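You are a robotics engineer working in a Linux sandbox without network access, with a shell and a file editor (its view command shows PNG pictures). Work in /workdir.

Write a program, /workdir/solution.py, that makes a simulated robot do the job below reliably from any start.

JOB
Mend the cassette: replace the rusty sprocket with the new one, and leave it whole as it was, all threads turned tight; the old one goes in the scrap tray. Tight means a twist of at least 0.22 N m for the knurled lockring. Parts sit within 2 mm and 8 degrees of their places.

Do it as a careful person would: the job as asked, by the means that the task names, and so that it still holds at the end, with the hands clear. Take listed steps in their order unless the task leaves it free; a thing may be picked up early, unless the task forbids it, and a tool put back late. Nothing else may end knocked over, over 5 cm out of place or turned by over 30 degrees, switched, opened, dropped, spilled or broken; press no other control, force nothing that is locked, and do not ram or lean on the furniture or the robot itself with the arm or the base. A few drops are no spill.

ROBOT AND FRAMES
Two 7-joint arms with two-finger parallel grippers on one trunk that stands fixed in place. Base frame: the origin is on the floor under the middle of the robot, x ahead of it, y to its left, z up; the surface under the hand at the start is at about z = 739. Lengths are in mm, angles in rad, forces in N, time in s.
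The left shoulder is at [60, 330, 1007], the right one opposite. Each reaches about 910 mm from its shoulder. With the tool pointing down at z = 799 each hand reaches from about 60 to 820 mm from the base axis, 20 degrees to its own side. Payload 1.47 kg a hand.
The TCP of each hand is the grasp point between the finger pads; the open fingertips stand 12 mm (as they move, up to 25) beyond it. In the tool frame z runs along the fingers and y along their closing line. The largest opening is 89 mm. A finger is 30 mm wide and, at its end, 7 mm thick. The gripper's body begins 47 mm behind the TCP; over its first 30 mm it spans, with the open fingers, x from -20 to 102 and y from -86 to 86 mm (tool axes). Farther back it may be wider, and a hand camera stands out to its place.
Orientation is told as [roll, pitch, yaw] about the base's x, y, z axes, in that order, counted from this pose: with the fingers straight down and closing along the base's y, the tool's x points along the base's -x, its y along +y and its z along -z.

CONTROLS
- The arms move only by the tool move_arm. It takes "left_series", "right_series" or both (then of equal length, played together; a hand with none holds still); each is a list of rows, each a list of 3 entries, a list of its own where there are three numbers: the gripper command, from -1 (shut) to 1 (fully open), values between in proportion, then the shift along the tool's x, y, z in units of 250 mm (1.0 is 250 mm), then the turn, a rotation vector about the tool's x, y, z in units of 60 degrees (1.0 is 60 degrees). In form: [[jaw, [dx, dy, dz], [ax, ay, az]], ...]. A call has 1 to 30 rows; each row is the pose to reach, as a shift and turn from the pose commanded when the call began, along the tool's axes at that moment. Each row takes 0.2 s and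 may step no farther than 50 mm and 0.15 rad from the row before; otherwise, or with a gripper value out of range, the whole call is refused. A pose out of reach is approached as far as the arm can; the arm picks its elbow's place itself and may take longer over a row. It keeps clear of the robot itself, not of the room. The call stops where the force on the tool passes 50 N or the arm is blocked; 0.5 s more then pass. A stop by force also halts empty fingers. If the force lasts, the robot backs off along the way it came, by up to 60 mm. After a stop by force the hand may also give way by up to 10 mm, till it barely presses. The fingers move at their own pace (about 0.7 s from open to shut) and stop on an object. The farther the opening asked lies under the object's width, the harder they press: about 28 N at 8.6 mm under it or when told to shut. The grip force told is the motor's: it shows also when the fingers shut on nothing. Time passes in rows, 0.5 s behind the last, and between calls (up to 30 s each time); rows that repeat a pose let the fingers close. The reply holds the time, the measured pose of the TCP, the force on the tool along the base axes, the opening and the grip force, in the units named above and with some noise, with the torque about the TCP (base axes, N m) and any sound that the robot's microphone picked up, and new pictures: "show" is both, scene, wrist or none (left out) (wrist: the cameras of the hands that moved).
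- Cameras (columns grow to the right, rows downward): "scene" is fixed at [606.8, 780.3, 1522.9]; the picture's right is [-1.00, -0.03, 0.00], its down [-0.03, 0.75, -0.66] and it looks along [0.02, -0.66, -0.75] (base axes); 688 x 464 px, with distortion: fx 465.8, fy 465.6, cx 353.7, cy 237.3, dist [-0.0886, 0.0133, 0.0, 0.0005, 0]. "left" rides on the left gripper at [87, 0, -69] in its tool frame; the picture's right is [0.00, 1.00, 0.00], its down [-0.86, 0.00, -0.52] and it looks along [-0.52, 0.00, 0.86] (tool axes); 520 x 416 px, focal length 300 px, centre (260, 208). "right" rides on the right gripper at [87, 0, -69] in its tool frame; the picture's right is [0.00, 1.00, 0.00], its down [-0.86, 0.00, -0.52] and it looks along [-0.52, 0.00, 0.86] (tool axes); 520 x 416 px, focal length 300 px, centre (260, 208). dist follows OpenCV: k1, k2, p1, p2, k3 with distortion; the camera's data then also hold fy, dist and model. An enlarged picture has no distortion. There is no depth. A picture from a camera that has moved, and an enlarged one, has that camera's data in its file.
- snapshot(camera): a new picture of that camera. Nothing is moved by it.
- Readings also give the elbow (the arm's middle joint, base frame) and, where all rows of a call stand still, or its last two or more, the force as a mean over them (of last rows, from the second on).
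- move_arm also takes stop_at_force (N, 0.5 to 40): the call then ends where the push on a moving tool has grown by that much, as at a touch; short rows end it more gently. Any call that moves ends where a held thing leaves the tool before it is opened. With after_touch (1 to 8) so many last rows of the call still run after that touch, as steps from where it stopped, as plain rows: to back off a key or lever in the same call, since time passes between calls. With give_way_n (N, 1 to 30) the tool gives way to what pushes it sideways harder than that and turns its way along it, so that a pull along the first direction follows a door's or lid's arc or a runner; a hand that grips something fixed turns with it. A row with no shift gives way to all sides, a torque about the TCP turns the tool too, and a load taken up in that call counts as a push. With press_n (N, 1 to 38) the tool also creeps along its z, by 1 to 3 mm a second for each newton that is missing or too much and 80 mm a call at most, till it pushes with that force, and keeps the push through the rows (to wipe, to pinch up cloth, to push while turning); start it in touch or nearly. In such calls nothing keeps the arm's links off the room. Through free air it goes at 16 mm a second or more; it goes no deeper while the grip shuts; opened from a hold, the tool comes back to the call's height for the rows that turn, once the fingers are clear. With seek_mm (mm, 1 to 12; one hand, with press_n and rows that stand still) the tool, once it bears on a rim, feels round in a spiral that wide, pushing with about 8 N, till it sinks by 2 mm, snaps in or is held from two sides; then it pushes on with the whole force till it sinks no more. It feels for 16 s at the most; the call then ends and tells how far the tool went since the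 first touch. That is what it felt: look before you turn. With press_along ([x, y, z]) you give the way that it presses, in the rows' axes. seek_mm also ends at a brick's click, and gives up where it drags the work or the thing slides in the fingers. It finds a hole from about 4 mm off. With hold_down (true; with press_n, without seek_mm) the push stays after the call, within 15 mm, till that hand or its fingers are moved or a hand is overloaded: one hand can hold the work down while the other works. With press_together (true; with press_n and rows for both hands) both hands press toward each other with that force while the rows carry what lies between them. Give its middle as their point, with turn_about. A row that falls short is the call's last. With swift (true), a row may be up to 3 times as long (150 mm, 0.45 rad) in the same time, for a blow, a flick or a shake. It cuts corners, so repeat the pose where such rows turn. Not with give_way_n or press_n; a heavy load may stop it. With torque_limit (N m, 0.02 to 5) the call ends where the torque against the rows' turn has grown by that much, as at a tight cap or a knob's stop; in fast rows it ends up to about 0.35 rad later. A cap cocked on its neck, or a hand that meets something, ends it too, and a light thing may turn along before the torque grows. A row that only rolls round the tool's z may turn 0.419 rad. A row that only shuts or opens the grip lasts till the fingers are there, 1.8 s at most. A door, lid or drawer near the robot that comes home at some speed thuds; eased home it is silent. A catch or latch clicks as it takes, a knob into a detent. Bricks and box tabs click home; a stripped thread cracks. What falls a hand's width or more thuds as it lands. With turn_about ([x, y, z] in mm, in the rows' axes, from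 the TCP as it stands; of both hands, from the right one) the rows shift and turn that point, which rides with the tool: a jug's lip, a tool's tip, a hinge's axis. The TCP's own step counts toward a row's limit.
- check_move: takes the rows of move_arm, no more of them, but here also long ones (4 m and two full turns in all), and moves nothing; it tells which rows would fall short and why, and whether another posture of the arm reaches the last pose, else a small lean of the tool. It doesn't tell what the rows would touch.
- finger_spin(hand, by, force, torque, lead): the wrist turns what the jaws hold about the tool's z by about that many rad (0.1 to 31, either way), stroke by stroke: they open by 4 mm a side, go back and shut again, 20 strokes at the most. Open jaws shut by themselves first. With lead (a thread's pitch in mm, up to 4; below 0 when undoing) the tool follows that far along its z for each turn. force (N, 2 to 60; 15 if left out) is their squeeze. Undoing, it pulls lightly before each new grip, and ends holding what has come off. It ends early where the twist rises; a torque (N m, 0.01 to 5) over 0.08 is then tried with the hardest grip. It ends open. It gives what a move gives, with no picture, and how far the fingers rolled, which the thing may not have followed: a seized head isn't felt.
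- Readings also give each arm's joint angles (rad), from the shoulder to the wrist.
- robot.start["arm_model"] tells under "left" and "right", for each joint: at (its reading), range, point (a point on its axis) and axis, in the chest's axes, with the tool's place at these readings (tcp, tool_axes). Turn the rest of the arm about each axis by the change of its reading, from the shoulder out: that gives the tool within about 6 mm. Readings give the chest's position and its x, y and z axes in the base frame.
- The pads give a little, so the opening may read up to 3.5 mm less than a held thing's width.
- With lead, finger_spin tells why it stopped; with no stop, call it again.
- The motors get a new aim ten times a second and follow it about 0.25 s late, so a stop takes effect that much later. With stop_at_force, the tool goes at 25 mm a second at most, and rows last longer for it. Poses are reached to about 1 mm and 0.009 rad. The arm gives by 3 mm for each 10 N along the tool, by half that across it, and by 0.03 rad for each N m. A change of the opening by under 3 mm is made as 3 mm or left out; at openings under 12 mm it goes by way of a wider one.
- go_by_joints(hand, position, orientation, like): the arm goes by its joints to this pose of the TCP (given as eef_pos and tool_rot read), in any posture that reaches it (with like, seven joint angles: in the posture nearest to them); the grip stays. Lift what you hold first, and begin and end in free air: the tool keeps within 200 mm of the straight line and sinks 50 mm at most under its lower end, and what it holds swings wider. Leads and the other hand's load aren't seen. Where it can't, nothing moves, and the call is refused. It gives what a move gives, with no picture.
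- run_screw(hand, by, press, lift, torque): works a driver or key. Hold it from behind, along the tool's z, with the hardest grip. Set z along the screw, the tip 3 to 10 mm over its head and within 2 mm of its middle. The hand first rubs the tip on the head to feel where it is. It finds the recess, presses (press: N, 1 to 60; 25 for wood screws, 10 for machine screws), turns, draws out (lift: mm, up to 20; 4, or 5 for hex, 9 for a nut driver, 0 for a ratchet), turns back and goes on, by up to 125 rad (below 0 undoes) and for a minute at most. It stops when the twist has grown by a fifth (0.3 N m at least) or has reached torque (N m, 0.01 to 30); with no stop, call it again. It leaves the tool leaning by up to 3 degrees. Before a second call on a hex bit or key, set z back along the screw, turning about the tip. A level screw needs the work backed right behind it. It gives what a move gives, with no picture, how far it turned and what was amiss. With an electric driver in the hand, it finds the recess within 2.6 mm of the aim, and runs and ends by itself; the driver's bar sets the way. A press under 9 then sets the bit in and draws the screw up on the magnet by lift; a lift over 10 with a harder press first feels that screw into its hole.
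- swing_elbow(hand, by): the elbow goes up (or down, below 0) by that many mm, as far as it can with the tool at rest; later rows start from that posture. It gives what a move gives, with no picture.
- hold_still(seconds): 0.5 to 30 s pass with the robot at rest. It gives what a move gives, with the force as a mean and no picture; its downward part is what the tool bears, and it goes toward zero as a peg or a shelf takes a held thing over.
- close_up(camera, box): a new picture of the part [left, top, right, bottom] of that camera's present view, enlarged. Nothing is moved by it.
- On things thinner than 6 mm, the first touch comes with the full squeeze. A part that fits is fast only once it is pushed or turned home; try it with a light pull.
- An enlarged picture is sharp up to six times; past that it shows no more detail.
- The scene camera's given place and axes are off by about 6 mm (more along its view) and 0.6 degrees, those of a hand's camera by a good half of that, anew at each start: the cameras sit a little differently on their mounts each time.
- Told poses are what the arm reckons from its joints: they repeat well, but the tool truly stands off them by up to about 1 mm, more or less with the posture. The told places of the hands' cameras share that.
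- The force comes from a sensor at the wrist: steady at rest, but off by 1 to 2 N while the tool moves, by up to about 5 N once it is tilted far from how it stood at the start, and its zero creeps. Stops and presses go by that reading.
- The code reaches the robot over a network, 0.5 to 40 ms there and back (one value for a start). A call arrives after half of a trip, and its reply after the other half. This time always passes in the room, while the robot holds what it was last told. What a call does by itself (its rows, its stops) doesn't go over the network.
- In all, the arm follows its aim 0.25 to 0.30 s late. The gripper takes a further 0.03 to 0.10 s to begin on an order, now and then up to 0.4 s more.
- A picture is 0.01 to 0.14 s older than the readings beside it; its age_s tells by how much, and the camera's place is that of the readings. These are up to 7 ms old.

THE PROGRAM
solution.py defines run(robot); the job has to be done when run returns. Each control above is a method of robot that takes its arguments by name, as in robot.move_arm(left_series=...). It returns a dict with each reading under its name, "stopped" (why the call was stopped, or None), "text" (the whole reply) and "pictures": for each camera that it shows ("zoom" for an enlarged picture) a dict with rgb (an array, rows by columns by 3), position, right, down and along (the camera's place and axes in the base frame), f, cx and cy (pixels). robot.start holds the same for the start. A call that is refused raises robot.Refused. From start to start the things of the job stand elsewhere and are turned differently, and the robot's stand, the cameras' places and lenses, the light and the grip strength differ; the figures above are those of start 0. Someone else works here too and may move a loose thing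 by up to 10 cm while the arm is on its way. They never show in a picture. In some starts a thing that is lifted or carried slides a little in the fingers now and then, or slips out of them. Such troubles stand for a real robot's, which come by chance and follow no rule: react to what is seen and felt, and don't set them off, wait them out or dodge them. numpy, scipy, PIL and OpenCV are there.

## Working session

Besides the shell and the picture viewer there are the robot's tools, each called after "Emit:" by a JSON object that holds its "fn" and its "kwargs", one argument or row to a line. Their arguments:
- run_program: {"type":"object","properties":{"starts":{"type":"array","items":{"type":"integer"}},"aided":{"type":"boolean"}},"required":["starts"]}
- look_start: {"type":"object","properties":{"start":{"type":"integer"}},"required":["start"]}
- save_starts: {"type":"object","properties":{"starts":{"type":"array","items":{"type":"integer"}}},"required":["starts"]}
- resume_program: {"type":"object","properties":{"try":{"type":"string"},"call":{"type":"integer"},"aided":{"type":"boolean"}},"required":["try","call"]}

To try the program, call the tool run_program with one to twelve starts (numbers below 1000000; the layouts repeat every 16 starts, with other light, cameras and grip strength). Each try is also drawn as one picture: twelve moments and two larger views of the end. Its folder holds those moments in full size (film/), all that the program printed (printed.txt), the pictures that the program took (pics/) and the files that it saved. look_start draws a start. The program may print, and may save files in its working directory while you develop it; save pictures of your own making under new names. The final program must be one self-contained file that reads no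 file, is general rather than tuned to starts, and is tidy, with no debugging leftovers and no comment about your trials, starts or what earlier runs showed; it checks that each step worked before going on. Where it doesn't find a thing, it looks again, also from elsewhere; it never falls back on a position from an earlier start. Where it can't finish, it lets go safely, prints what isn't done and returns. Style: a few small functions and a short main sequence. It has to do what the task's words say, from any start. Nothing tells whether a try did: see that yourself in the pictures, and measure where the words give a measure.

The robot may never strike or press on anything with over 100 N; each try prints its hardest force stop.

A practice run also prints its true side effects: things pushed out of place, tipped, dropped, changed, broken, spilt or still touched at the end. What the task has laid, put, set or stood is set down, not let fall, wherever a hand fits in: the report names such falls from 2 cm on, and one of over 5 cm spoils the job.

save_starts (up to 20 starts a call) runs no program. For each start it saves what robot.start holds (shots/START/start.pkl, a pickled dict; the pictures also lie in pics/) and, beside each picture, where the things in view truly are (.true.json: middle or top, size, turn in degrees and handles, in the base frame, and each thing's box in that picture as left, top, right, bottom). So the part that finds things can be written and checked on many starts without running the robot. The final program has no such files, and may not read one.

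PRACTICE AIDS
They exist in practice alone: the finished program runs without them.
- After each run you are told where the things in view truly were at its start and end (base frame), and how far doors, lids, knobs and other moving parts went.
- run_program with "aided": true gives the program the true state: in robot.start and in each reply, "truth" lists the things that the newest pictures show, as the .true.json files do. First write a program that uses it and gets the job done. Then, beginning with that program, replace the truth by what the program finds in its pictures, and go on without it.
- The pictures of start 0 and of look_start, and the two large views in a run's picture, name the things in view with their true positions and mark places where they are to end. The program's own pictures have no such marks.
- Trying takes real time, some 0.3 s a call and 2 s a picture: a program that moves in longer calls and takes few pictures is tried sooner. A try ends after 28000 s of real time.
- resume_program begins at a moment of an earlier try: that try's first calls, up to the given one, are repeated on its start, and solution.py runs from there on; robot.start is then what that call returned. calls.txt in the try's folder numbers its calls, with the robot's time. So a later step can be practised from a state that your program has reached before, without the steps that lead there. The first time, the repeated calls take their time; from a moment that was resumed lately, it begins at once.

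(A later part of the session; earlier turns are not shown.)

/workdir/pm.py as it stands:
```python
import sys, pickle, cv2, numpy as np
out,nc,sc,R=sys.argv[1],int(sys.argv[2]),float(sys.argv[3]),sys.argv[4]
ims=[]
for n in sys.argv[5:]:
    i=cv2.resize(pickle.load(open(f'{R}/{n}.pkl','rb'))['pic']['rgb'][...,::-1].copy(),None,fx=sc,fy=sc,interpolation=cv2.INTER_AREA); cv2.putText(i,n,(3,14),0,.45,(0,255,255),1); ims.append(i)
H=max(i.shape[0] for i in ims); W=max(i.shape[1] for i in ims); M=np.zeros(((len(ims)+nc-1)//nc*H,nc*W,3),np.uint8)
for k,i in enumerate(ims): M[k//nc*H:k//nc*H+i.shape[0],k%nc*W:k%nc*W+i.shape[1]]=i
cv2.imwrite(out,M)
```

```bash
cd /workdir && cat src/f_hand.py src/z_dbg.py
```

```text
# ---------------------------------------------------------------- handling

def check_grip(arm, part):
    if abs(arm.width - part.width * arm.scale) > 2.5:
        raise Trouble(f"the {part.name} is not squarely in the fingers")


def grip_pose(arm, part, yaw, reach, pitch=0.0, aside=0.0):
    """The tool's pose with the pads round the part's edge; a hand set aside grips with the pads' corners."""
    return (part.pose @ downward(-reach * arm.scale * UP, yaw - part.pose.yaw, pitch)
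            @ level((aside, 0, -tip_length(part.width * arm.scale))))


def plan_grip(bench, part):
    """The squarest grip on a fallen part that is in reach, has room and is unlike those that failed."""
    arm, options = bench.arm, []
    lies_flat = part.teeth and part.pose.tilt < 10 * DEG and bench.off_axis(part.pose.p) > 30
    hand = hand_points(part.width * arm.scale + 6)
    ways = [(pitch, 14) for pitch in (0.15, 0.3, 0.5, 0.75)] + [(0, aside) for aside in (0, -11, 11) if not lies_flat]
    for step, (pitch, aside) in product(range(16), ways):
        tool = grip_pose(arm, part, part.pose.yaw + step * GRIP_STEP, 0, pitch, aside)
        yaw = tool.yaw % (2 * np.pi)
        if YAW_RANGE[0] < yaw < YAW_RANGE[1] and reachable(tool) and reachable(tool @ level(-60 * UP)):
            cost = (0.2 * bench.crowding(tool.apply(hand)) + 1.5 * pitch + 0.01 * abs(aside) + 0.6 * tool.tilt
                    + 0.5 * sum(np.cos(yaw - tried) ** 4 for tried in part.tried)
                    + 0.05 * abs(yaw - bench.wrist_yaw(part)))
            options.append((-cost, tool))
    if not options:
        raise Trouble(f"the {part.name} is out of reach")
    log('plan', best(options)[0], best(options)[1].yaw / DEG, best(options)[1].tilt / DEG, (part.pose.inverse() @ best(options)[1]).tilt)  #dbg
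    return best(options)[1]


def reach_for_fallen(bench, part):
    """Feels its way to a fallen part, until the fingertips are past its edge or on what it lies on."""
    arm, grip, normal = bench.arm, plan_grip(bench, part), part.pose.R[:, 2]
    part.tried += (grip.yaw,)
    near = grip.moved((part.thickness + 4) * normal)
    far = near @ level(-45 * UP)
    bench.travel(within_reach(far.moved(max(bench.height(100) + 45 - far.p[2], 0) * UP)))
    if not all(arm.move(goal, step=5, stop_at_force=4) for goal in (far, near)):
        raise Trouble(f"something is in the way to the {part.name}")
    arm.settle(near)
    if not arm.move(arm.aim.moved(-(part.thickness + 9) * normal), step=1, stop_at_force=3):
        arm.move(arm.aim.moved(-0.5 * normal), rest=1)
    return grip


def reach_for_placed(bench, part):
    arm, reach = bench.arm, 5 if part.place == "peg" else part.reach
    grip, clearance = grip_pose(arm, part, bench.wrist_yaw(part), reach), part.thickness + max(1.6 * reach, 0) + 3
    arm.settle(grip.moved(clearance * UP))
    if part.shape is spacer:
        arm.touch_down(clearance + 4)
        arm.lift(-0.5, rest=1)
    elif not arm.touch_down(clearance, step=2):
        arm.settle(grip, 0.7, 0.5)
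    return grip


def grasp(bench, part):
    arm = bench.arm
    arm.opening = part.width * arm.scale + 6
    grip = reach_for_fallen(bench, part) if part.place == "astray" else reach_for_placed(bench, part)
    log('depth', (arm.pose.p - grip.p) @ part.pose.R)  #dbg
    if (arm.pose.p - grip.p) @ part.pose.R[:, 2] > 3 + part.thickness / 4:
        raise Trouble(f"the fingers do not get round the {part.name}")
    arm.set_opening(0)
    check_grip(arm, part)
    bench.held = arm.pose.inverse() @ part.pose
    log('grasped', part.name, float(arm.width) / arm.scale, bench.held.p, arm.force)  #dbg


def measure_held(bench, part):
    """Measures how the part lies between the fingers now."""
    arm, shape = bench.arm, part.plates()
    check_grip(arm, part)
    guess = arm.pose @ bench.held
    view = arm.view(guess.p + part.thickness * UP, 0.5 * part.width + 6)
    for rises, tilts, span in (((0,), (0,), 5.6), (range(-3, 13, 3), np.linspace(-0.45, 0.45, 7), 11.2)):
        _, pose = best(view.search(shape, guess.moved(rise * UP, tilt * arm.pose.R[:, 1]), 18, part.turns(span))
                       for rise in rises for tilt in tilts)
        for _ in range(2):
            pose = view.refine(shape, pose, rise=3, tilt=0.1)
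        new = arm.pose.inverse() @ pose  #dbg
        log('held', part.name, view.score(shape, pose), new.p, new.p - bench.held.p, Rotation.from_matrix(new.R @ bench.held.R.T).as_rotvec() / DEG)  #dbg
        if view.score(shape, pose) > 0.4:
            bench.held = arm.pose.inverse() @ pose
            return
    raise Trouble(f"the {part.name} does not show clearly in the fingers")


def tool_for(bench, part, target):
    """The tool's pose that puts the held part at the target; a ring may lie there any way round."""
    tool = target @ bench.held.inverse()
    return tool if part.teeth else target @ level((0, 0, 0), WORK_YAW - tool.yaw) @ bench.held.inverse()


def release(bench, part, place):
    """Lets go, and draws back with the fingers still close together so that they catch on nothing."""
    arm = bench.arm
    pose = arm.pose @ bench.held
    part.pose, part.place, bench.held = level(pose.p, pose.yaw), place, None
    log('released', part.name, part.pose.p, part.pose.p[2] - bench.height(0))  #dbg
    arm.set_opening(arm.width + 9)
    arm.advance(-45, step=15, rest=1)
    arm.aim = arm.pose


def lever_off_peg(bench, unloaded):
    """Tips the held sprocket over its peg's shoulder; a straight pull would lift the light board with it."""
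    arm, upright = bench.arm, bench.arm.aim
    for side, press in ((1, 6), (-1, 6), (1, 10), (-1, 10)):
        shoulder = level(bench.held.p + (0, 19 * side, 0))
        arm.move(arm.aim, rest=4, press_n=press)
        arm.move(arm.aim @ shoulder.moved(0, (11 * DEG * side, 0, 0)) @ shoulder.inverse(), swing=0.02, press_n=press)
        arm.lift(8 + press, step=3, rest=3)
        log('levered', arm.force[2] - unloaded, arm.pose.p - upright.p)  #dbg
        arm.aim = arm.pose
        if arm.force[2] > unloaded - 1.4:
            return
        arm.move(upright, step=2, swing=0.04)
    raise Trouble("the new sprocket is stuck on its peg")


def regrip_lockring(bench, yaw, rise):
    """Lets go of the lockring, turns the wrist to this yaw and grips again, this far above the seat."""
    arm, ring = bench.arm, bench.lockring
    arm.set_opening(ring.width * arm.scale + 8)
    arm.spin(yaw - arm.aim.yaw % (2 * np.pi))
    arm.aim = arm.pose
    ring.pose = bench.on_axis(LOCKRING_SEAT + np.clip(rise, 0, 3))
    arm.settle(grip_pose(arm, ring, yaw, ring.reach), 0.5, 0.8)
    arm.set_opening(0)
    check_grip(arm, ring)
    bench.held = arm.pose.inverse() @ ring.pose


def unscrew(bench):
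    arm = bench.arm
    for count in range(10):
        regrip_lockring(bench, 10 * DEG, count * 0.85)
        arm.spin(STROKE, swing=0.3 if count else 0.15)
        seated = arm.pose.p[2]
        if arm.lift(9, step=1.5, stop_at_force=4) and arm.pose.p[2] > seated + 6:
            log('unscrewed', count)  #dbg
            return
    raise Trouble("the lockring does not come off")


def pick_up(bench, part):
    """Takes the part from wherever it is and lifts it free."""
    arm, unloaded = bench.arm, bench.arm.force[2]
    grasp(bench, part)
    if part.place == "peg":
        lever_off_peg(bench, unloaded)
    elif part is bench.lockring and bench.off_axis(part.pose.p) < 2 and part.pose.tilt < 0.1 and not part.overturned:
        unscrew(bench)
    elif part.place != "parked" and not arm.advance(-20 if part.place == "hub" else -50, step=3, stop_at_force=10):
        raise Trouble(f"the {part.name} is stuck")
    part.place, part.tried = "astray", ()


def set_down(bench, part, spot, margin, place):
    """Lowers the held part level onto the spot without pressing it there; the last stretch goes by feel."""
    arm = bench.arm
    arm.settle(level(spot + margin * UP, (arm.pose @ bench.held).yaw) @ bench.held.inverse(), 1.0)
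    arm.touch_down(margin - 1.2, step=1.5)
    check_grip(arm, part)
    release(bench, part, place)


def park(bench, part, spot):
    """Sets a ring on this spot of the mat, or a sprocket on its ring."""
    if part.support:
        bench.find(part.support)
        if part.support.place != "parked":
            raise Trouble(f"the {part.support.name} is not where it was parked")
        aside = 4.5 if part.support is bench.lockring else 0        # in the middle, its bore would cling to that ring
        spot = part.support.pose.p + (0, aside, part.support.thickness * bench.arm.scale)
    bench.travel(downward(spot + 68 * UP, WORK_YAW))
    measure_held(bench, part)
    set_down(bench, part, spot, 6, "parked")


def turn_over(bench, part, spot):
    """Passes the part to the other hand, fingertips to fingertips, which sets it down other side up."""
    arm, helper = bench.arm, bench.helper
    bench.travel(downward(spot + 160 * UP, WORK_YAW))
    measure_held(bench, part)
    middle = bench.held @ level(part.thickness / 2 * arm.scale * UP)
    middle = middle @ level((0, 0, 0), middle.inverse().yaw - WORK_YAW)
    meeting = Pose(np.r_[COMMON_GROUND, bench.height(170)], turn((-90 * DEG, 0, 0)))
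    beyond = tip_length(arm.width) - 6
    taking = meeting @ level(-beyond * UP, np.pi)
    arm.settle(meeting @ middle.inverse())
    helper.unfold(taking @ level(-120 * UP))
    helper.opening = arm.width + 14
    helper.settle(taking @ level(-25 * UP))
    if helper.advance(25, step=3, stop_at_force=5):
        helper.set_opening(0)
    log('handover', helper.width, arm.width, helper.force, arm.force)  #dbg
    if abs(helper.width - arm.width) < 4:
        release(bench, part, "astray")
        part.pose, part.overturned = level(spot), False
        arm.move(downward((400, 400, bench.height(260)), WORK_YAW))
        helper.move(downward(spot + (beyond + 15) * UP, 0), step=25, rest=2)
        helper.touch_down(30)
    withdraw_helper(bench)
    if bench.held:
        raise Trouble(f"the other hand does not get hold of the {part.name}")


def withdraw_helper(bench):
    helper = bench.helper
    if np.linalg.norm(helper.aim.p - HELPER_REST.p) > 20:
        helper.set_opening(helper.width + 10)
        helper.advance(-130, step=20)
        helper.move(HELPER_REST)


def tray_below(bench):
    """Whether the tray's red floor shows where it should, on the camera's side of the held part."""
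    view, floor = bench.arm.view(), bench.tray.p
    arc = floor + 37 * heading(bearing(floor - SHOULDER) + np.linspace(-0.8, 0.8, 7))
    log('tray', sample(view.image, view.project(arc)[None])[0] @ RED, bench.arm.pose.tilt / DEG)  #dbg
    return np.min(sample(view.image, view.project(arc)[None]) @ RED) > 0.3


def scrap(bench, part):
    """Sets the part down in the tray, with the hand leaning outward as far as the distance needs."""
    arm = bench.arm
    for _ in range(3):
        floor = bench.tray.p
        tools = (downward(floor, bearing(SHOULDER - floor), lean) @ level(-bench.held.p)
                 for lean in np.arange(0, 60, 3) * DEG)
        tool = next((tool for tool in tools if reachable(tool.moved(90 * UP))), None)
        if not tool:
            raise Trouble("the scrap tray is out of reach")
        bench.travel(tool.moved(65 * UP))
        past_rim = tray_below(bench) and not arm.touch_down(48 - 30 * np.sin(tool.tilt), step=3)
        if past_rim and arm.touch_down(30) and tray_below(bench):
            check_grip(arm, part)
            return release(bench, part, "tray")
        arm.move(tool.moved(65 * UP))
        bench.find_tray()
    raise Trouble("the way into the scrap tray is not free")


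def engaged_height(part):
    """How far down a part has to be for the hub to guide it."""
    return part.seat + 4.4 if part.shape is lockring else max(part.seat + 0.9, SPLINE_TOP - 3.5)


def fit_to_mount(bench, part):
    """Whether the held part gets that far down before the fingertips meet the sprocket below it."""
    overhang = -bench.held.inverse().apply(hand_points(bench.arm.width))[:, 2].min() / bench.arm.scale
    below = max(plate.top for plate in bench.cassette() if plate.outer.max() > 22)
    log('overhang', overhang, engaged_height(part) - below)  #dbg
    return bench.held.tilt < 8 * DEG and overhang < engaged_height(part) - below + 0.7


def slide_on(bench, part):
    """Lowers the held part over the hub, working it about where it catches; tells whether it went on."""
    arm, engaged = bench.arm, bench.height(engaged_height(part))
    arm.settle(tool_for(bench, part, bench.on_axis(NOSE_TOP + 2.5)), 0.4, 1.0)
    unloaded = arm.force
    arm.touch_down((NOSE_TOP - part.seat) * arm.scale + 7, force=4, step=1.2)
    for radius in (0.6, 1.0, 1.4, 1.8):
        log('gap', part.name, radius, (arm.pose @ bench.held).p - bench.on_axis(part.seat).p, wrap((arm.pose @ bench.held).yaw - bench.stand.yaw) / DEG, arm.force - unloaded)  #dbg
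        if (arm.pose @ bench.held).p[2] < engaged - (0.6 if radius < 1 else 0):
            return True
        relief = (arm.force - unloaded) / STIFFNESS * (1, 1, 0) @ arm.aim.R
        swell = np.r_[radius * np.sin(np.linspace(0, 3, 16)) ** 0.5, 0, 0, 0]
        arm.follow([(relief + size * heading(0.9 * row), 2.2 * DEG * size * np.sin(1.4 * row) * UP)
                    for row, size in enumerate(swell)], press_n=5)
    return (arm.pose @ bench.held).p[2] < engaged


def press_home(bench, part, opening):
    """Presses on a mounted part with the fingertips, and tells by how much it stands proud of its seat."""
    arm, top = bench.arm, part.seat + part.thickness
    arm.opening = opening * arm.scale
    arm.settle(downward(bench.on_axis(max(top, NOSE_TOP) + 3).p + tip_length(arm.opening) * UP, arm.aim.yaw), 0.7)
    for _ in range(3):
        proud = arm.feel_height(28, push=3) - bench.height(top)
        log('proud', part.name, proud)  #dbg
        if proud < 0.7:
            break
    arm.lift(25)
    return proud


def mount(bench, part):
    """Puts the held part on the hub; one that has slid in the fingers is parked for a new grip instead."""
    for _ in range(3):
        bench.sight_stand(tool_for(bench, part, bench.stand).yaw)
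        measure_held(bench, part)
        if not fit_to_mount(bench, part):
            return next_leg(bench, part, "parked")(bench, part)
        if slide_on(bench, part):
            break
    else:
        raise Trouble(f"the {part.name} does not go onto the hub")
    check_grip(bench.arm, part)
    if part is bench.lockring:
        tighten(bench)
    release(bench, part, "astray")
    if part.shape is not spacer and abs(press_home(bench, part, 40 if part.teeth else 26)) > 0.9:
        raise Trouble(f"the {part.name} is not home")
    part.place = "hub"


def tighten(bench):
    """Runs the held lockring down its thread, then twists it tight."""
    arm = bench.arm
    arm.lift(arm.pose.p[2] - 1.5 - arm.aim.p[2])
    arm.spin(10 * DEG - WORK_YAW, swing=0.15, torque_limit=0.15)
    for count in range(7):
        regrip_lockring(bench, 10 * DEG + STROKE, 2.5 - count * 0.85)
        arm.lift(-1)
        if not arm.spin(-STROKE, swing=0.2, torque_limit=0.12):
            break
    else:
        raise Trouble("the lockring does not take the thread")
    for yaw in (0, 8, 16):
        regrip_lockring(bench, 150 * DEG + wrap(arm.pose.yaw - 150 * DEG, GRIP_STEP) + yaw * DEG, 0)
        idle, twist = arm.torque[2], 0
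        for _ in range(11):
            arm.move(arm.aim.moved(0, -(3 + 40 * max(0.25 - twist, 0)) * DEG * UP), swing=0.05, rest=2)
            twist = max(twist, arm.torque[2] - idle)
            if twist > 1.45 * TIGHT:
                break
        log('tight', count, _, twist, idle)  #dbg
        if twist > 1.2 * TIGHT:
            return
    raise Trouble("the lockring does not come tight")


def let_go(bench, part):
    """Empties the hands safely after a mishap, and takes them clear."""
    arm = bench.arm
    arm.pause(1.5)
    withdraw_helper(bench)
    if bench.held:
        part.pose = bench.ground_under((arm.pose @ bench.held).p)
        if arm.holding and part.place == "astray" and arm.lift(20, step=3, stop_at_force=10):
            spot = bench.free_spot()
            bench.travel(downward(spot + 68 * UP, WORK_YAW))
            part.pose = level(spot)
            with suppress(Trouble):
                set_down(bench, part, spot, 35, "astray")
    bench.held = None
    arm.set_opening(arm.width + 9)
    if arm.pose.tilt > 10 * DEG:
        arm.advance(-45, step=10)
    arm.lift(max(bench.height(100) + 45 - arm.pose.p[2], 0), rest=2)
    arm.aim = arm.pose


def next_leg(bench, part, goal):
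    """What to do with the part once it is in the hand; a fallen part is first put straight."""
    if goal == "tray":
        return scrap
    if part.overturned:
        return partial(turn_over, spot=bench.free_spot(COMMON_GROUND))
    if goal == "parked" or part.place == "astray":
        return partial(park, spot=None if part.support else bench.free_spot())
    return mount


def bring(bench, part, goal):
    """Brings a part to its goal, starting over where it slips or will not go; tells whether it got there."""
    mishaps = 0
    for _ in range(16):
        save_state(bench, part, goal)  #dbg
        try:
            if mishaps:
                let_go(bench, part)
            if part.support and part.support.place == "astray" and not bring(bench, part.support, "parked"):
                break
            overturned, deliver = part.overturned, next_leg(bench, part, goal)
            bench.arm.opening = 89
            bench.find(part)
            if part.place != goal and part.overturned == overturned:
                pick_up(bench, part)
                deliver(bench, part)
            if part.place == goal:
                return True
        except (Trouble, bench.arm.robot.Refused) as trouble:
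            print(f"Mishap with the {part.name}: {trouble}.")
            log('MISHAP', part.name, trouble)  #dbg
            mishaps += 1
            if mishaps > 2:
                part.place = "astray"
    let_go(bench, part)
    return False


def prepare(bench):
    """Finds all that the job needs, starting over where something does not add up."""
    bench.helper.move(HELPER_REST)
    for _ in range(3):
        try:
            bench.survey()
            bench.find(bench.new)
            return bench.find_tray()
        except Trouble as trouble:
            print(f"Looking again: {trouble}.")
            bench.travel(bench.lookout(bench.stand.p))
    raise Trouble("the things for the job cannot be made out")


def mend(bench):
    """Strips the hub down to the rusty sprocket, scraps that, and builds the cassette up again."""
    steps = [(part, "parked") for part in reversed(bench.above)] + [(bench.rusty, "tray")]
    for part, goal in steps + [(part, "hub") for part in [bench.new] + bench.above]:
        if not bring(bench, part, goal) and (goal != "tray" or bench.off_axis(part.pose.p) < 60):
            raise Trouble(f"the {part.name} does not get to its place")


def run(robot):
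    bench = Bench(robot)
    try:
        prepare(bench)
        mend(bench)
    except (Trouble, robot.Refused) as trouble:
        print(f"Stopped: {trouble}.")
    with suppress(Trouble, robot.Refused):
        bench.travel(bench.lookout(bench.stand.p - (100, 0, 0)))
    bench.arm.view()  #dbg
    missing = [part.name for part in bench.parts if part.place != ("tray" if part is bench.rusty else "hub")]
    print(f"Not done; out of place: {', '.join(missing)}." if missing else "The cassette is mended and tight.")
import pickle, time
np.set_printoptions(precision=2, suppress=True, linewidth=200)
LOG = open('log.txt', 'w'); COUNT = [0]
def log(*a):
    print(*[round(float(x), 2) if isinstance(x, (float, np.floating)) else x for x in a], file=LOG, flush=True)
def note(a, options):
    r = a.reply
    ex = [l for l in r['text'].split('\n') if not l.startswith(('left_', 'right_', 'chest', 'time')) and 'mean' not in l and 'allow' not in l and 'so far' not in l and l.strip()]
    log(f"      t={r['time']:.1f}", a.pose.p, f"yaw={a.pose.yaw/DEG:.1f} w={a.width}", a.force, f"Tz={a.torque[2]}", np.round(r[a.side+'_joint angles'],1)[[0,1,6]], options or '', ' | '.join(ex).replace('the force on the tool changed by as much as was asked','F').replace('(left hand)','').split('; the commanded')[0][:220])
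def keep(a, picture):
    COUNT[0] += 1
    pickle.dump(dict(pic=picture, tool=(a.pose.p, a.pose.R), width=a.width, mount=(a.mount.p, a.mount.R), scale=a.scale), open(f'v{COUNT[0]:03d}.pkl', 'wb'))
    log('   picture', COUNT[0])
def save_state(bench, part, goal):
    COUNT.append(0); a = bench.arm; P = lambda p: p and (p.p.tolist(), p.R.tolist())
    log('STATE', len(COUNT) - 1, part.name, part.place, '->', goal, 't=%.1f' % max(a.reply['time'], bench.helper.reply['time']))
    open(f'state{len(COUNT) - 1}.txt', 'w').write(repr(dict(time=a.reply['time'], mount=P(a.mount), scale=float(a.scale), stand=P(bench.stand), tray=P(bench.tray), opening=float(a.opening),
        parts={p.name: (P(p.pose), p.place, bool(p.overturned)) for p in bench.parts}, part=part.name, goal=goal)))
def load_state(robot, s):
    b = Bench(robot); P = lambda p: p and Pose(np.array(p[0]), np.array(p[1])); N = {p.name: p for p in b.parts}
    b.arm.mount, b.arm.scale, b.stand, b.tray, b.arm.opening = P(s['mount']), s['scale'], P(s['stand']), P(s['tray']), s['opening']
    steps = [(p, 'parked') for p in b.above[::-1]] + [(b.rusty, 'tray')] + [(p, 'hub') for p in [b.new] + b.above]
    for n, (p, place, o) in s['parts'].items(): N[n].pose, N[n].place, N[n].overturned = P(p), place, o
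    return b, steps[[(p.name, d) for p, d in steps].index((s['part'], s['goal'])):]
```

```bash
cd /workdir && cat lg; ls runs | tail -15; ./lg 031_start126 200 | grep -v '^scan' | sed -n 1,200p | cut -c1-200 | grep -n -E 'proud|MISHAP|STATE|gap|felt|calib' | head -60
```

```text
#!/bin/bash
# lg run : summary lines
grep -v '^      t=\|picture\|settle' runs/$1/log.txt | cut -c1-${2:-150}
030_start6
030_start7
030_start9
031_start121
031_start122
031_start123
031_start124
031_start125
031_start126
031_start127
031_start128
031_start129
031_start130
031_start131
031_start9
3:   felt 743.69 [-0.2  0.   2.6]
8:calibrated [-2.61 -5.67  0.    2.06 -2.   -0.94  0.    0.   -0.01] 0.39 96.62
9:   felt 831.05 [0.1 0.2 2.3]
10:calibrated [ 0.01  0.02  0.    2.07 -3.21  6.29 -0.01  0.01 -0.01] 0.36 93.74
20:STATE 1 lockring hub -> parked t=107.5
28:STATE 2 12 tooth sprocket hub -> parked t=205.1
35:STATE 3 upper spacer hub -> parked t=227.2
42:STATE 4 13 tooth sprocket hub -> parked t=257.5
49:STATE 5 lower spacer hub -> parked t=283.8
56:STATE 6 rusty sprocket hub -> tray t=311.5
63:STATE 7 new sprocket peg -> hub t=340.4
72:gap new sprocket 0.6 [0.13 0.12 2.44] -0.28 [-0.2 -0.1  0.9]
74:   felt 822.42 [-1.4  1.3  5.3]
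75:proud new sprocket 0.59
76:STATE 8 lower spacer parked -> hub t=383.5
83:gap lower spacer 0.6 [-0.08  0.3   9.47] -3.33 [0.  0.2 0. ]
84:gap lower spacer 1.0 [0.14 0.13 0.57] -3.5 [-3.   0.5  5.7]
86:STATE 9 13 tooth sprocket parked -> hub t=417.1
94:gap 13 tooth sprocket 0.6 [-0.32 -0.07  0.37] -0.19 [-0.2  0.3  0.5]
96:   felt 827.37 [-1.8  1.4  5.6]
97:proud 13 tooth sprocket 0.93
98:   felt 827.42 [0.6 0.8 4.8]
99:proud 13 tooth sprocket 0.98
100:   felt 827.47 [-0.3  2.2  5.4]
101:proud 13 tooth sprocket 1.03
102:MISHAP 13 tooth sprocket the 13 tooth sprocket is not home
103:STATE 10 13 tooth sprocket astray -> hub t=452.8
111:MISHAP 13 tooth sprocket the 13 tooth sprocket is nowhere to be seen
112:STATE 11 13 tooth sprocket astray -> hub t=602.3
120:MISHAP 13 tooth sprocket the 13 tooth sprocket is nowhere to be seen
121:STATE 12 13 tooth sprocket astray -> hub t=758.6
129:MISHAP 13 tooth sprocket the 13 tooth sprocket is nowhere to be seen
130:STATE 13 13 tooth sprocket astray -> hub t=917.1
138:MISHAP 13 tooth sprocket the 13 tooth sprocket is nowhere to be seen
139:STATE 14 13 tooth sprocket astray -> hub t=1082.4
147:MISHAP 13 tooth sprocket the 13 tooth sprocket is nowhere to be seen
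148:STATE 15 13 tooth sprocket astray -> hub t=1243.4
156:MISHAP 13 tooth sprocket the 13 tooth sprocket is nowhere to be seen
157:STATE 16 13 tooth sprocket astray -> hub t=1404.7
164:MISHAP 13 tooth sprocket the 13 tooth sprocket is nowhere to be seen
165:STATE 17 13 tooth sprocket astray -> hub t=1568.0
173:MISHAP 13 tooth sprocket the 13 tooth sprocket is nowhere to be seen
174:STATE 18 13 tooth sprocket astray -> hub t=1738.3
182:MISHAP 13 tooth sprocket the 13 tooth sprocket is nowhere to be seen
183:STATE 19 13 tooth sprocket astray -> hub t=1903.2
190:MISHAP 13 tooth sprocket the 13 tooth sprocket is nowhere to be seen
191:STATE 20 13 tooth sprocket astray -> hub t=2059.4
198:MISHAP 13 tooth sprocket the 13 tooth sprocket is nowhere to be seen
199:STATE 21 13 tooth sprocket astray -> hub t=2208.1
```

```bash
cd /workdir && ./lg 031_start126 200 | sed -n 1,20p;  ./lg 031_start126 200 | sed -n 100,112p; ls runs/031_start126 | grep -v '^v0\|^v1\|^v2\|^state'; for d in runs/028_* runs/031_*; do echo $d $(grep '^proud' $d/log.txt | awk '{print $NF}' | tr '\n' ' ') $(grep '^calibrated' $d/log.txt | awk '{print $NF}' | tr '\n' ' '); done
```

```text
find_stand 0.94 [0.37 0.44 0.6 ] [589.34 100.03 728.19] -86.75
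spot -46.0 -10.0 106.0
   felt 743.69 [-0.2  0.   2.6]
stand 0.56 0.59 [592.76 100.07 735.58] -86.74
stand 0.58 0.59 [585.44 106.52 735.54] -86.68
stand 0.59 0.61 [583.87  96.36 736.18] -86.78
stand 0.54 0.56 [590.11 106.62 735.63] -86.72
calibrated [-2.61 -5.67  0.    2.06 -2.   -0.94  0.    0.   -0.01] 0.39 96.62
   felt 831.05 [0.1 0.2 2.3]
calibrated [ 0.01  0.02  0.    2.07 -3.21  6.29 -0.01  0.01 -0.01] 0.36 93.74
scan 0.32 [588.26 101.61 758.69] 0.0
scan 0.18 [510.98 100.93 758.69] 0.0
scan 0.25 [821.27 207.15 745.56] 0.0
scan 0.49 [523.93 439.1  745.56] 0.0
sight new sprocket 0.26 [525.42 440.35 749.2 ] [1.49 1.25 3.64] 14.62 0.67 0.08 False [0.24 0.26]
sight new sprocket 0.71 [530.06 433.08 759.6 ] [ 6.13 -6.02 14.03] 14.65 0.32 0.08 True [0.67 0.71]
   mark [0.01 1.41] 12
sight new sprocket 0.76 [530.47 433.13 759.62] [0.41 0.05 0.02] -36.78 0.19 0.07 False [0.76 0.64]
   mark [0.01 1.44] 0
rectangle 0.85 None
   felt 827.37 [-1.8  1.4  5.6]
proud 13 tooth sprocket 0.93
   felt 827.42 [0.6 0.8 4.8]
proud 13 tooth sprocket 0.98
   felt 827.47 [-0.3  2.2  5.4]
proud 13 tooth sprocket 1.03
MISHAP 13 tooth sprocket the 13 tooth sprocket is not home
STATE 10 13 tooth sprocket astray -> hub t=452.8
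sight 13 tooth sprocket 0.46 [587.55 100.67 824.86] [ 0.11 -0.11 -0.35] -86.95 0.33 0.08 True [0.46 0.41]
scan 0.47 [423.35  75.94 745.56] 0.0
scan 0.43 [588.27 102.01 831.8 ] 0.0
sight 13 tooth sprocket 0.42 [587.55 100.55 825.19] [-0.71 -1.45 -6.61] -3.94 0.19 0.11 True [0.42 0.36]
scan 0.32 [446.24 -14.14 745.56] 0.0
calls.txt
film
film.png
log.txt
pics
printed.txt
solution.py
runs/028_start101 0.1 0.13 0.01 -0.03 98.82 98.97
runs/028_start105 -0.12 0.15 -0.12 -0.23 98.85 99.0
runs/028_start110 0.04 0.36 -0.14 -0.14 93.07 93.47
runs/028_start112 0.37 0.28 -0.15 0.09 92.95 95.02
runs/028_start113 -0.01 0.12 0.08 -0.2 96.63 98.47
runs/028_start114 0.23 -0.1 -0.3 -0.23 92.44 94.4
runs/028_start115 0.14 0.34 0.15 0.03 99.78 99.41
runs/028_start116 0.13 0.14 0.06 -0.26 91.32 95.23
runs/028_start117 0.02 0.03 0.14 -0.29 101.07 99.41
runs/028_start118 0.12 0.25 0.01 -0.17 94.05 94.27
runs/028_start119 -0.17 -0.07 -0.31 -0.28 99.73 100.42
runs/028_start120 0.11 -0.11 -0.07 -0.3 96.09 96.66
runs/031_start121 -0.06 -0.08 -0.25 -0.27 95.66 98.99
runs/031_start122 0.21 0.17 0.14 -0.07 97.45 98.25
runs/031_start123 -0.02 0.26 0.07 0.06 93.59 93.29
runs/031_start124 0.19 0.4 0.24 0.13 93.15 92.66
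runs/031_start125 -0.02 -0.04 -0.19 -0.51 95.63 97.23
runs/031_start126 0.59 0.93 0.98 1.03 96.62 93.74
runs/031_start127 -0.28 0.08 0.1 -0.2 93.34 95.08
runs/031_start128 0.07 0.09 0.14 -0.38 95.14 95.4
runs/031_start129 0.01 -0.03 -3.51 97.13 98.43
runs/031_start130 0.04 0.37 -0.06 -0.28 94.76 94.48
runs/031_start131 0.21 0.15 101.8 99.37
runs/031_start9 -0.1 0.03 -0.15 -0.16 99.31 99.09
```

```bash
cd /workdir && ./lg 031_start129 170 | grep -v '^   mark\|^rectangle\|^stand\|^overhang' | sed -n 14,175p
```

```text
sight new sprocket 0.66 [708.9  405.92 746.73] [ 0.1  -0.21  0.09] -48.93 0.09 0.03 False [0.66 0.56]
STATE 1 lockring hub -> parked t=123.5
spot -46.0 -12.0 92.79
depth [ 0.45 -0.5   0.02]
grasped lockring 40.64 [-0.39 -0.16 28.87] [0.1 0.  0.3]
unscrewed 2
held lockring 0.52 [ 1.23 -0.34 28.01] [ 0.85 -0.5  -0.79] [ 0.21  0.6  -0.02]
released lockring [533.47  50.23 731.18] 1.44
STATE 2 12 tooth sprocket hub -> parked t=201.3
depth [0.07 0.32 0.22]
grasped 12 tooth sprocket 51.2 [-0.21  0.14 20.89] [ 0.1 -0.2  0.4]
sight lockring 0.69 [533.42  50.72 730.06] [-0.05  0.49 -1.12] -18.11 0.48 -0.22 False [0.69 0.33]
held 12 tooth sprocket 0.78 [-0.19 -0.15 21.33] [ 0.02 -0.3   0.45] [ 0.36 -0.19 -0.03]
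released 12 tooth sprocket [533.17  54.54 740.67] 10.92
STATE 3 upper spacer hub -> parked t=224.8
spot -8.0 -94.0 64.31
depth [ 0.02  0.34 -0.59]
grasped upper spacer 40.64 [-0.35 -0.07 24.16] [-0.2  0.1  2.1]
held upper spacer 0.91 [-0.25 -0.07 24.55] [ 0.1  -0.    0.39] [-0.05 -0.41  0.  ]
released upper spacer [571.1  -30.92 729.95] 0.21
STATE 4 13 tooth sprocket hub -> parked t=249.9
depth [-0.16  0.36 -0.48]
grasped 13 tooth sprocket 55.16 [ 0.11  0.1  19.33] [ 0.2 -0.1  0.2]
sight upper spacer 0.97 [571.19 -31.22 729.27] [ 0.09 -0.3  -0.68] -89.83 0.29 -0.19 False [0.97]
held 13 tooth sprocket 0.74 [ 0.2  -0.39 19.54] [ 0.09 -0.49  0.21] [ 0.26 -0.37 -0.22]
released 13 tooth sprocket [571.49 -31.08 733.66] 3.92
STATE 5 lower spacer hub -> parked t=273.0
spot -30.0 86.0 62.76
depth [ 0.18  0.32 -0.65]
grasped lower spacer 40.64 [-0.54 -0.03 24.2 ] [-2.5  0.1  2.5]
held lower spacer 0.91 [-0.78 -0.13 24.38] [-0.24 -0.11  0.18] [ 0.09 -0.29  0.  ]
released lower spacer [549.49 149.31 730.81] 1.07
STATE 6 rusty sprocket hub -> tray t=302.9
depth [0.04 0.11 0.09]
grasped rusty sprocket 59.33 [-0.06 -0.4  19.37] [-0.2  0.   0. ]
tray [0.89 0.86 0.82 0.81 0.84 0.86 0.88] 12.09
tray [0.89 0.86 0.83 0.8  0.82 0.86 0.89] 12.09
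released rusty sprocket [ 639.19 -165.11  738.64] 8.9
STATE 7 new sprocket peg -> hub t=336.3
sight new sprocket 0.67 [708.77 406.23 746.59] [-0.13  0.31 -0.14] -48.91 0.23 0.03 False [0.67 0.57]
depth [ 0.36  0.52 -0.32]
grasped new sprocket 58.92 [ 0.09  0.18 16.11] [ 0.1 -0.1 -0.3]
levered -0.2 [-2.97 -1.43 12.28]
held new sprocket 0.72 [-0.29  0.11 15.43] [-0.37 -0.07 -0.68] [ 0.46 -0.31  0.05]
gap new sprocket 0.6 [0.13 0.14 2.84] -0.03 [0.1 0.3 0.8]
released new sprocket [693.66  75.42 812.97] 83.22
   felt 811.81 [-1.   0.5  3.9]
proud new sprocket 0.01
STATE 8 lower spacer parked -> hub t=387.1
sight lower spacer 0.97 [549.47 149.23 729.17] [-0.02 -0.08 -1.64] -90.85 0.22 -0.2 False [0.97]
depth [-0.08  0.63 -0.02]
grasped lower spacer 40.64 [-0.17  0.38 24.63] [-0.2  0.3  3. ]
held lower spacer 0.89 [-0.02 -0.26 24.36] [ 0.15 -0.64 -0.27] [-0.02 -0.41  0.  ]
gap lower spacer 0.6 [ 0.73 -0.27  9.64] 9.0 [-0.1  0.3  0.5]
gap lower spacer 1.0 [ 0.93 -0.67  9.64] 8.89 [-0.6 -0.1  4.9]
gap lower spacer 1.4 [ 0.78 -0.42  9.64] 9.29 [-0.4  0.1  4.7]
gap lower spacer 1.8 [ 0.41  0.13 -0.36] 9.29 [-4.   1.8  5.6]
released lower spacer [694.13  75.13 811.44] 81.69
STATE 9 13 tooth sprocket parked -> hub t=423.3
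sight 13 tooth sprocket 0.81 [571.   -30.83 732.37] [-0.49  0.24 -1.29] -89.84 0.16 0.03 False [0.81 0.68]
depth [0.27 0.2  0.01]
grasped 13 tooth sprocket 55.16 [-0.23  0.24 19.92] [ 0.1 -0.2  0.1]
held 13 tooth sprocket 0.72 [-0.11 -0.08 19.11] [ 0.12 -0.32 -0.81] [ 0.97 -0.18  0.07]
gap 13 tooth sprocket 0.6 [0.18 0.11 5.62] -0.36 [-0.3  0.5  0. ]
gap 13 tooth sprocket 1.0 [ 0.02  0.2  -0.08] -0.47 [-2.5  1.6  4.6]
released 13 tooth sprocket [693.58  75.46 814.89] 85.14
   felt 816.61 [-0.6  0.   3.9]
proud 13 tooth sprocket -0.03
STATE 10 upper spacer parked -> hub t=454.5
sight upper spacer 0.97 [571.28 -30.81 729.56] [0.09 0.41 0.29] -89.83 0.39 -0.19 False [0.97]
depth [ 0.19  0.22 -0.51]
grasped upper spacer 40.64 [ 0.11  0.07 24.34] [-0.2 -0.1  2.8]
held upper spacer 0.88 [-0.52 -0.31 24.29] [-0.63 -0.38 -0.05] [ 0.11 -0.34  0.  ]
gap upper spacer 0.6 [ 0.06 -0.05 -0.04] 9.04 [0.  0.1 0.7]
released upper spacer [693.61  75.   816.6 ] 86.86
STATE 11 12 tooth sprocket parked -> hub t=476.7
sight 12 tooth sprocket 0.78 [533.1   54.88 739.09] [-0.07  0.34 -1.58] -89.3 0.2 -0.04 False [0.78 0.61]
depth [-0.22 -0.1  -0.35]
grasped 12 tooth sprocket 51.2 [-0.21 -0.44 20.11] [-0.2  0.2  0.8]
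held 12 tooth sprocket 0.73 [ 0.16 -0.17 20.06] [ 0.38  0.27 -0.05] [-0.24 -0.09  0.31]
gap 12 tooth sprocket 0.6 [ 0.03 -0.69 -0.17] -0.01 [ -1.2  -1.7 -12. ]
released 12 tooth sprocket [693.67  74.53 819.65] 89.9
MISHAP 12 tooth sprocket the hand does not get to where it has to be
STATE 12 12 tooth sprocket astray -> hub t=510.5
sight 12 tooth sprocket 0.25 [692.04  69.05 826.04] [-1.63 -5.48  6.4 ] -5.27 29.75 0.02 True [0.25 0.22]
scan 0.68 [658.44 191.6  745.5 ] 0.0
sight 12 tooth sprocket 0.73 [658.17 193.91 735.62] [-0.27  2.31 -9.88] -9.36 16.21 0.01 True [0.73 0.59]
plan -0.3 -92.15 16.21 0.0
depth [-0.08 -0.36  0.08]
MISHAP 12 tooth sprocket the 12 tooth sprocket is not squarely in the fingers
STATE 13 12 tooth sprocket astray -> hub t=560.8
sight 12 tooth sprocket 0.72 [678.49 193.52 735.42] [20.33 -0.39 -0.2 ] 113.06 15.6 0.02 True [0.72 0.58]
sight 12 tooth sprocket 0.76 [678.31 193.61 735.4 ] [-0.18  0.09 -0.02] 112.96 15.56 0.01 True [0.76 0.61]
plan -0.78 -88.89 15.56 0.0
depth [-0.41  0.23  0.21]
MISHAP 12 tooth sprocket the 12 tooth sprocket is not squarely in the fingers
STATE 14 12 tooth sprocket astray -> hub t=600.3
sight 12 tooth sprocket 0.73 [690.55 194.63 735.5 ] [12.24  1.02  0.11] 115.77 15.15 0.01 True [0.73 0.57]
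sight 12 tooth sprocket 0.76 [690.42 194.59 735.13] [-0.13 -0.04 -0.37] 115.84 15.1 0.01 True [0.76 0.6 ]
plan -1.26 -86.06 15.1 0.0
depth [ 0.37 -0.38  0.04]
MISHAP 12 tooth sprocket the 12 tooth sprocket is not squarely in the fingers
STATE 15 12 tooth sprocket astray -> hub t=644.3
sight 12 tooth sprocket 0.77 [690.69 195.92 735.17] [0.26 1.33 0.04] 117.12 15.15 0.01 True [0.77 0.59]
plan -1.68 -128.52 15.15 0.0
depth [-0.27 -0.12 -0.61]
grasped 12 tooth sprocket 51.2 [-11.64  -0.47  22.93] [-1.  -0.6  4. ]
sight lockring 0.0 [527.67  74.74 729.81] [-5.75 24.02 -0.25] -18.11 0.84 -0.24 False [0. 0.]
sight lockring 0.0 [527.67  74.74 729.81] [-5.75 24.02 -0.25] -18.11 0.84 -0.24 True [0. 0.]
scan 0.6 [694.11  74.58 822.27] 0.0
sight lockring 0.4 [691.92  72.95 822.24] [-2.19 -1.62 -0.03] -99.0 3.63 0.03 False [0.4  0.26]
sight lockring 0.42 [691.83  72.92 821.98] [-2.29 -1.66 -0.3 ] -0.03 3.1 0.05 True [0.42 0.27]
scan 0.36 [687.12  73.95 822.27] 0.0
scan 0.83 [691.2   73.93 822.27] 0.0
sight lockring 0.42 [691.58  72.37 823.25] [ 0.38 -1.56  0.97] -98.91 2.05 0.05 False [0.42 0.27]
sight lockring 0.51 [691.19  72.59 823.66] [-0.02 -1.34  1.38] 0.23 7.1 0.05 True [0.51 0.28]
MISHAP 12 tooth sprocket the lockring is not where it was parked
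STATE 16 12 tooth sprocket astray -> hub t=708.8
spot -46.0 -12.0 92.79
released 12 tooth sprocket [533.93  50.7  730.74] 1.0
STATE 17 lockring astray -> parked t=733.4
spot -36.0 76.0 62.79
sight lockring 0.54 [691.32  72.73 823.71] [0.13 0.14 0.05] 0.21 7.09 0.02 True [0.54 0.29]
plan -0.26 44.94 7.09 0.0
depth [-0.08  0.2  -5.18]
grasped lockring 40.64 [ 0.06  0.06 19.25] [0.  0.  1.8]
held lockring 0.52 [ 0.94 -0.28 18.63] [ 0.87 -0.34 -0.62] [ 1.01  0.09 -0.15]
released lockring [543.73 137.9  737.36] 7.62
sight 12 tooth sprocket 0.86 [534.36  50.02 728.4 ] [ 0.42 -0.68 -2.34] -22.12 0.16 0.04 True [0.86 0.66]
plan -1.37 45.38 8.59 0.15
depth [0.32 0.28 0.73]
grasped 12 tooth sprocket 51.2 [-13.72   1.19  24.45] [ 0.6 -0.6  3.1]
sight lockring 0.36 [543.34 138.31 732.89] [-0.39  0.4  -4.47] 45.75 6.66 -0.23 False [0.   0.36]
sight lockring 0.69 [543.34 138.41 730.43] [-0.39  0.51 -6.93] 0.01 0.93 -0.23 True [0.69 0.36]
held 12 tooth sprocket 0.78 [-13.17   0.13  23.17] [ 0.55 -1.06 -1.28] [-0.1  -0.74  0.16]
released 12 tooth sprocket [543.68 142.21 741.89] 12.15
STATE 18 12 tooth sprocket parked -> hub t=818.8
sight 12 tooth sprocket 0.78 [543.46 142.2  739.16] [-0.22 -0.01 -2.73] 22.77 0.12 0.02 False [0.78 0.59]
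depth [-0.8  -0.21  0.38]
grasped 12 tooth sprocket 51.2 [ 0.42 -0.67 20.64] [ 0.1 -0.1  0.1]
held 12 tooth sprocket 0.73 [ 0.23  0.12 20.49] [-0.19  0.8  -0.15] [-0.16 -0.25  0.15]
gap 12 tooth sprocket 0.6 [ 0.5   0.03 -0.91] -0.22 [-0.2  0.2  0.6]
released 12 tooth sprocket [694.01  75.14 818.91] 89.16
   felt 817.98 [-0.5  0.3  4.1]
proud 12 tooth sprocket -3.51
MISHAP 12 tooth sprocket the 12 tooth sprocket is not home
STATE 19 12 tooth sprocket astray -> hub t=856.5
sight 12 tooth sprocket 0.42 [693.35  74.99 817.95] [-0.66 -0.15 -0.96] -98.94 1.39 0.03 True [0.42 0.4 ]
scan 0.38 [693.6   75.69 822.27] 0.0
sight 12 tooth sprocket 0.44 [693.63  74.81 818.37] [ 0.04 -0.87 -3.9 ] -99.32 2.69 0.04 True [0.44 0.43]
scan 0.28 [546.51 142.83 731.72] 0.0
scan 0.36 [693.03  75.77 822.27] 0.0
sight 12 tooth sprocket 0.43 [693.41  74.64 818.47] [ 0.38 -1.13 -3.81] -99.25 2.15 0.04 True [0.43 0.42]
scan 0.28 [547.4  134.6  731.72] 0.0
scan 0.44 [691.97  73.44 822.27] 0.0
sight 12 tooth sprocket 0.43 [693.34  75.53 817.71] [ 1.38  2.09 -4.57] -8.68 7.23 0.04 True [0.43 0.43]
scan 0.36 [ 644.87 -162.91  745.5 ] 0.0
scan 0.25 [ 635.93 -162.9   745.5 ] 0.0
scan 0.25 [549.16 142.41 731.72] 0.0
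scan 0.16 [718.63 409.21 731.72] 0.0
scan 0.26 [560.46 138.28 708.41] 25.78
scan 0.18 [666.66 151.13 758.11] 25.78
```

```bash
cd /workdir && grep -n 'STATE 11\|STATE 12' runs/031_start129/log.txt; awk '/STATE 11 /,/STATE 12 /' runs/031_start129/log.txt | cut -c1-200; awk '/STATE 2 /,/STATE 3 /' runs/031_start129/log.txt | cut -c1-200 | tail -14
```

```text
424:STATE 11 12 tooth sprocket parked -> hub t=476.7
465:STATE 12 12 tooth sprocket astray -> hub t=510.5
STATE 11 12 tooth sprocket parked -> hub t=476.7
      t=478.1 [533.6  55.9 872.6] yaw=90.1 w=88.8 [ 0.2  0.  -0.5] Tz=-0.02 [ 0.3  0.4 -1. ]  
      t=479.4 [533.1  54.7 808. ] yaw=90.0 w=88.8 [ 0.  -0.2  0. ] Tz=-0.01 [ 0.3  0.5 -0.9]  
   picture 47
sight 12 tooth sprocket 0.78 [533.1   54.88 739.09] [-0.07  0.34 -1.58] -89.3 0.2 -0.04 False [0.78 0.61]
   mark [0.01 1.08] 0
      t=481.1 [533.9  55.6 767.1] yaw=90.5 w=56.0 [ 0.1 -0.1  0. ] Tz=-0.01 [ 0.3  0.6 -0.9]  
      t=482.1 [532.9  55.  767.4] yaw=90.5 w=56.0 [ 0.2 -0.2  0.1] Tz=-0.01 [ 0.3  0.6 -0.9]  
      t=483.6 [532.9  55.1 759.2] yaw=90.5 w=56.0 [0.2 0.  0. ] Tz=-0.01 [ 0.3  0.6 -0.9] {'stop_at_force': 3} 
      t=484.8 [534.   55.7 759.4] yaw=90.5 w=56.0 [ 0.1 -0.1  0. ] Tz=-0.01 [ 0.3  0.6 -0.9]  
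      t=485.8 [533.   55.1 759.2] yaw=90.5 w=56.0 [0.1 0.  0. ] Tz=-0.01 [ 0.3  0.6 -0.9]  
depth [-0.22 -0.1  -0.35]
      t=487.3 [532.7  54.7 759.2] yaw=90.5 w=50.4 [-0.2  0.2  0.8] Tz=-0.02 [ 0.3  0.6 -0.9]  
grasped 12 tooth sprocket 51.2 [-0.21 -0.44 20.11] [-0.2  0.2  0.8]
      t=488.4 [532.1  54.7 873.2] yaw=90.5 w=50.4 [ 0.2 -0.2 -0.3] Tz=-0.02 [ 0.3  0.4 -0.9]  
      t=489.8 [694.3  75.  888.8] yaw=80.7 w=50.4 [ 0.  -0.4 -0.7] Tz=-0.01 [ 0.2  0.9 -1.3]  
      t=491.0 [694.2  75.2 889.3] yaw=80.8 w=50.4 [ 0.   0.  -0.5] Tz=-0.02 [ 0.2  0.9 -1.3]  
   picture 48
stand 0.48 0.49 [693.64  75.22 729.74] -98.94
   picture 49
held 12 tooth sprocket 0.73 [ 0.16 -0.17 20.06] [ 0.38  0.27 -0.05] [-0.24 -0.09  0.31]
overhang 2.64 4.12
      t=492.8 [694.9  75.5 852.8] yaw=80.9 w=50.4 [-1.3  0.5  8.2] Tz=0.0 [ 0.2  0.9 -1.2]  
      t=493.8 [695.1  75.5 852.4] yaw=81.5 w=50.4 [-0.9  0.9 11.2] Tz=0.0 [ 0.2  0.9 -1.2]  
      t=494.8 [694.7  75.7 850.2] yaw=81.2 w=50.4 [-0.6  1.6 11.4] Tz=0.0 [ 0.2  0.9 -1.2]  
      t=495.7 [694.3  76.  848.9] yaw=81.1 w=50.4 [-0.2  1.5 12.7] Tz=-0.01 [ 0.2  0.9 -1.2]  
      t=496.7 [694.1  75.9 848.5] yaw=81.2 w=50.4 [ 1.3  1.3 12.9] Tz=-0.01 [ 0.2  0.9 -1.2]  
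      t=497.7 [693.6  75.6 847.6] yaw=81.2 w=50.4 [ 1.2  1.5 13.2] Tz=-0.02 [ 0.2  0.9 -1.2]  
      t=500.2 [693.5  74.8 839.7] yaw=81.2 w=50.1 [ 0.  -0.2  1.2] Tz=-0.01 [ 0.2  0.9 -1.2] {'stop_at_force': 4} stopped in row 10 : F
gap 12 tooth sprocket 0.6 [ 0.03 -0.69 -0.17] -0.01 [ -1.2  -1.7 -12. ]
released 12 tooth sprocket [693.67  74.53 819.65] 89.9
      t=501.2 [693.5  74.8 839.6] yaw=81.2 w=59.1 [ 0.1 -0.1  0.2] Tz=-0.01 [ 0.2  0.9 -1.2]  
      t=502.8 [693.5  74.4 884.3] yaw=81.1 w=59.1 [ 0.1 -0.1  0.1] Tz=-0.01 [ 0.2  0.9 -1.3]  
      t=504.1 [694.9  75.9 859.6] yaw=81.1 w=40.0 [-1.9  1.  10. ] Tz=-0.04 [ 0.2  0.9 -1.2]  
      t=505.6 [695.5  74.8 859.4] yaw=81.4 w=36.0 [-1.1  1.1 13.7] Tz=-0.01 [ 0.2  0.9 -1.2]  
      t=506.6 [695.9  74.9 859.3] yaw=81.0 w=36.0 [ 0.4  0.6 15.2] Tz=0.0 [ 0.2  0.9 -1.3]  
      t=507.6 [695.2  74.9 859.2] yaw=81.0 w=36.4 [ 1.2  1.1 18.2] Tz=0.0 [ 0.2  0.9 -1.3]  
      t=508.5 [695.2  74.8 859.1] yaw=81.2 w=36.4 [ 1.3  1.1 20. ] Tz=-0.01 [ 0.2  0.9 -1.2]  
      t=509.5 [695.1  74.7 859.1] yaw=81.0 w=36.8 [ 1.8  1.1 22.9] Tz=0.02 [ 0.2  0.9 -1.2]  
      t=510.5 [695.1  74.9 858.9] yaw=81.1 w=37.2 [ 2.3  0.6 25. ] Tz=-0.01 [ 0.2  0.9 -1.2]  
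MISHAP 12 tooth sprocket the hand does not get to where it has to be
STATE 12 12 tooth sprocket astray -> hub t=510.5
      t=215.5 [693.4  75.2 872.3] yaw=81.1 w=50.4 [ 0.1 -0.2 -0.2] Tz=-0.01 [ 0.3  0.9 -1.3]  
      t=216.8 [530.8  79.4 872.5] yaw=94.2 w=50.4 [-0.1 -0.1 -0.4] Tz=-0.01 [ 0.4  0.3 -1. ]  
      t=218.2 [531.5  79.7 798.7] yaw=94.2 w=50.4 [ 0.2 -0.1  0. ] Tz=-0.01 [ 0.4  0.4 -0.9]  
   picture 21
sight lockring 0.69 [533.42  50.72 730.06] [-0.05  0.49 -1.12] -18.11 0.48 -0.22 False [0.69 0.33]
      t=219.6 [533.6  54.4 807.6] yaw=90.0 w=50.4 [0.1 0.  0.1] Tz=-0.01 [ 0.4  0.5 -1. ]  
   picture 22
held 12 tooth sprocket 0.78 [-0.19 -0.15 21.33] [ 0.02 -0.3   0.45] [ 0.36 -0.19 -0.03]
      t=221.1 [533.1  54.5 767.5] yaw=90.0 w=50.4 [ 0.  -0.2 -0.1] Tz=-0.01 [ 0.4  0.5 -1. ]  
      t=222.5 [533.1  54.3 762. ] yaw=90.0 w=50.4 [ 0.4 -0.1  0.1] Tz=-0.01 [ 0.4  0.6 -1. ] {'stop_at_force': 3} 
released 12 tooth sprocket [533.17  54.54 740.67] 10.92
      t=223.5 [533.1  54.3 762.1] yaw=90.0 w=59.5 [ 0.1 -0.2  0.1] Tz=-0.01 [ 0.4  0.6 -1. ]  
      t=224.8 [533.8  54.  807.6] yaw=90.0 w=59.5 [0. 0. 0.] Tz=-0.01 [ 0.4  0.5 -1. ]  
STATE 3 upper spacer hub -> parked t=224.8
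```

```bash
cd /workdir && python3 pm.py /tmp/a.png 3 1.0 runs/031_start129 v047 v048 v049
```

```text
(no output)
```

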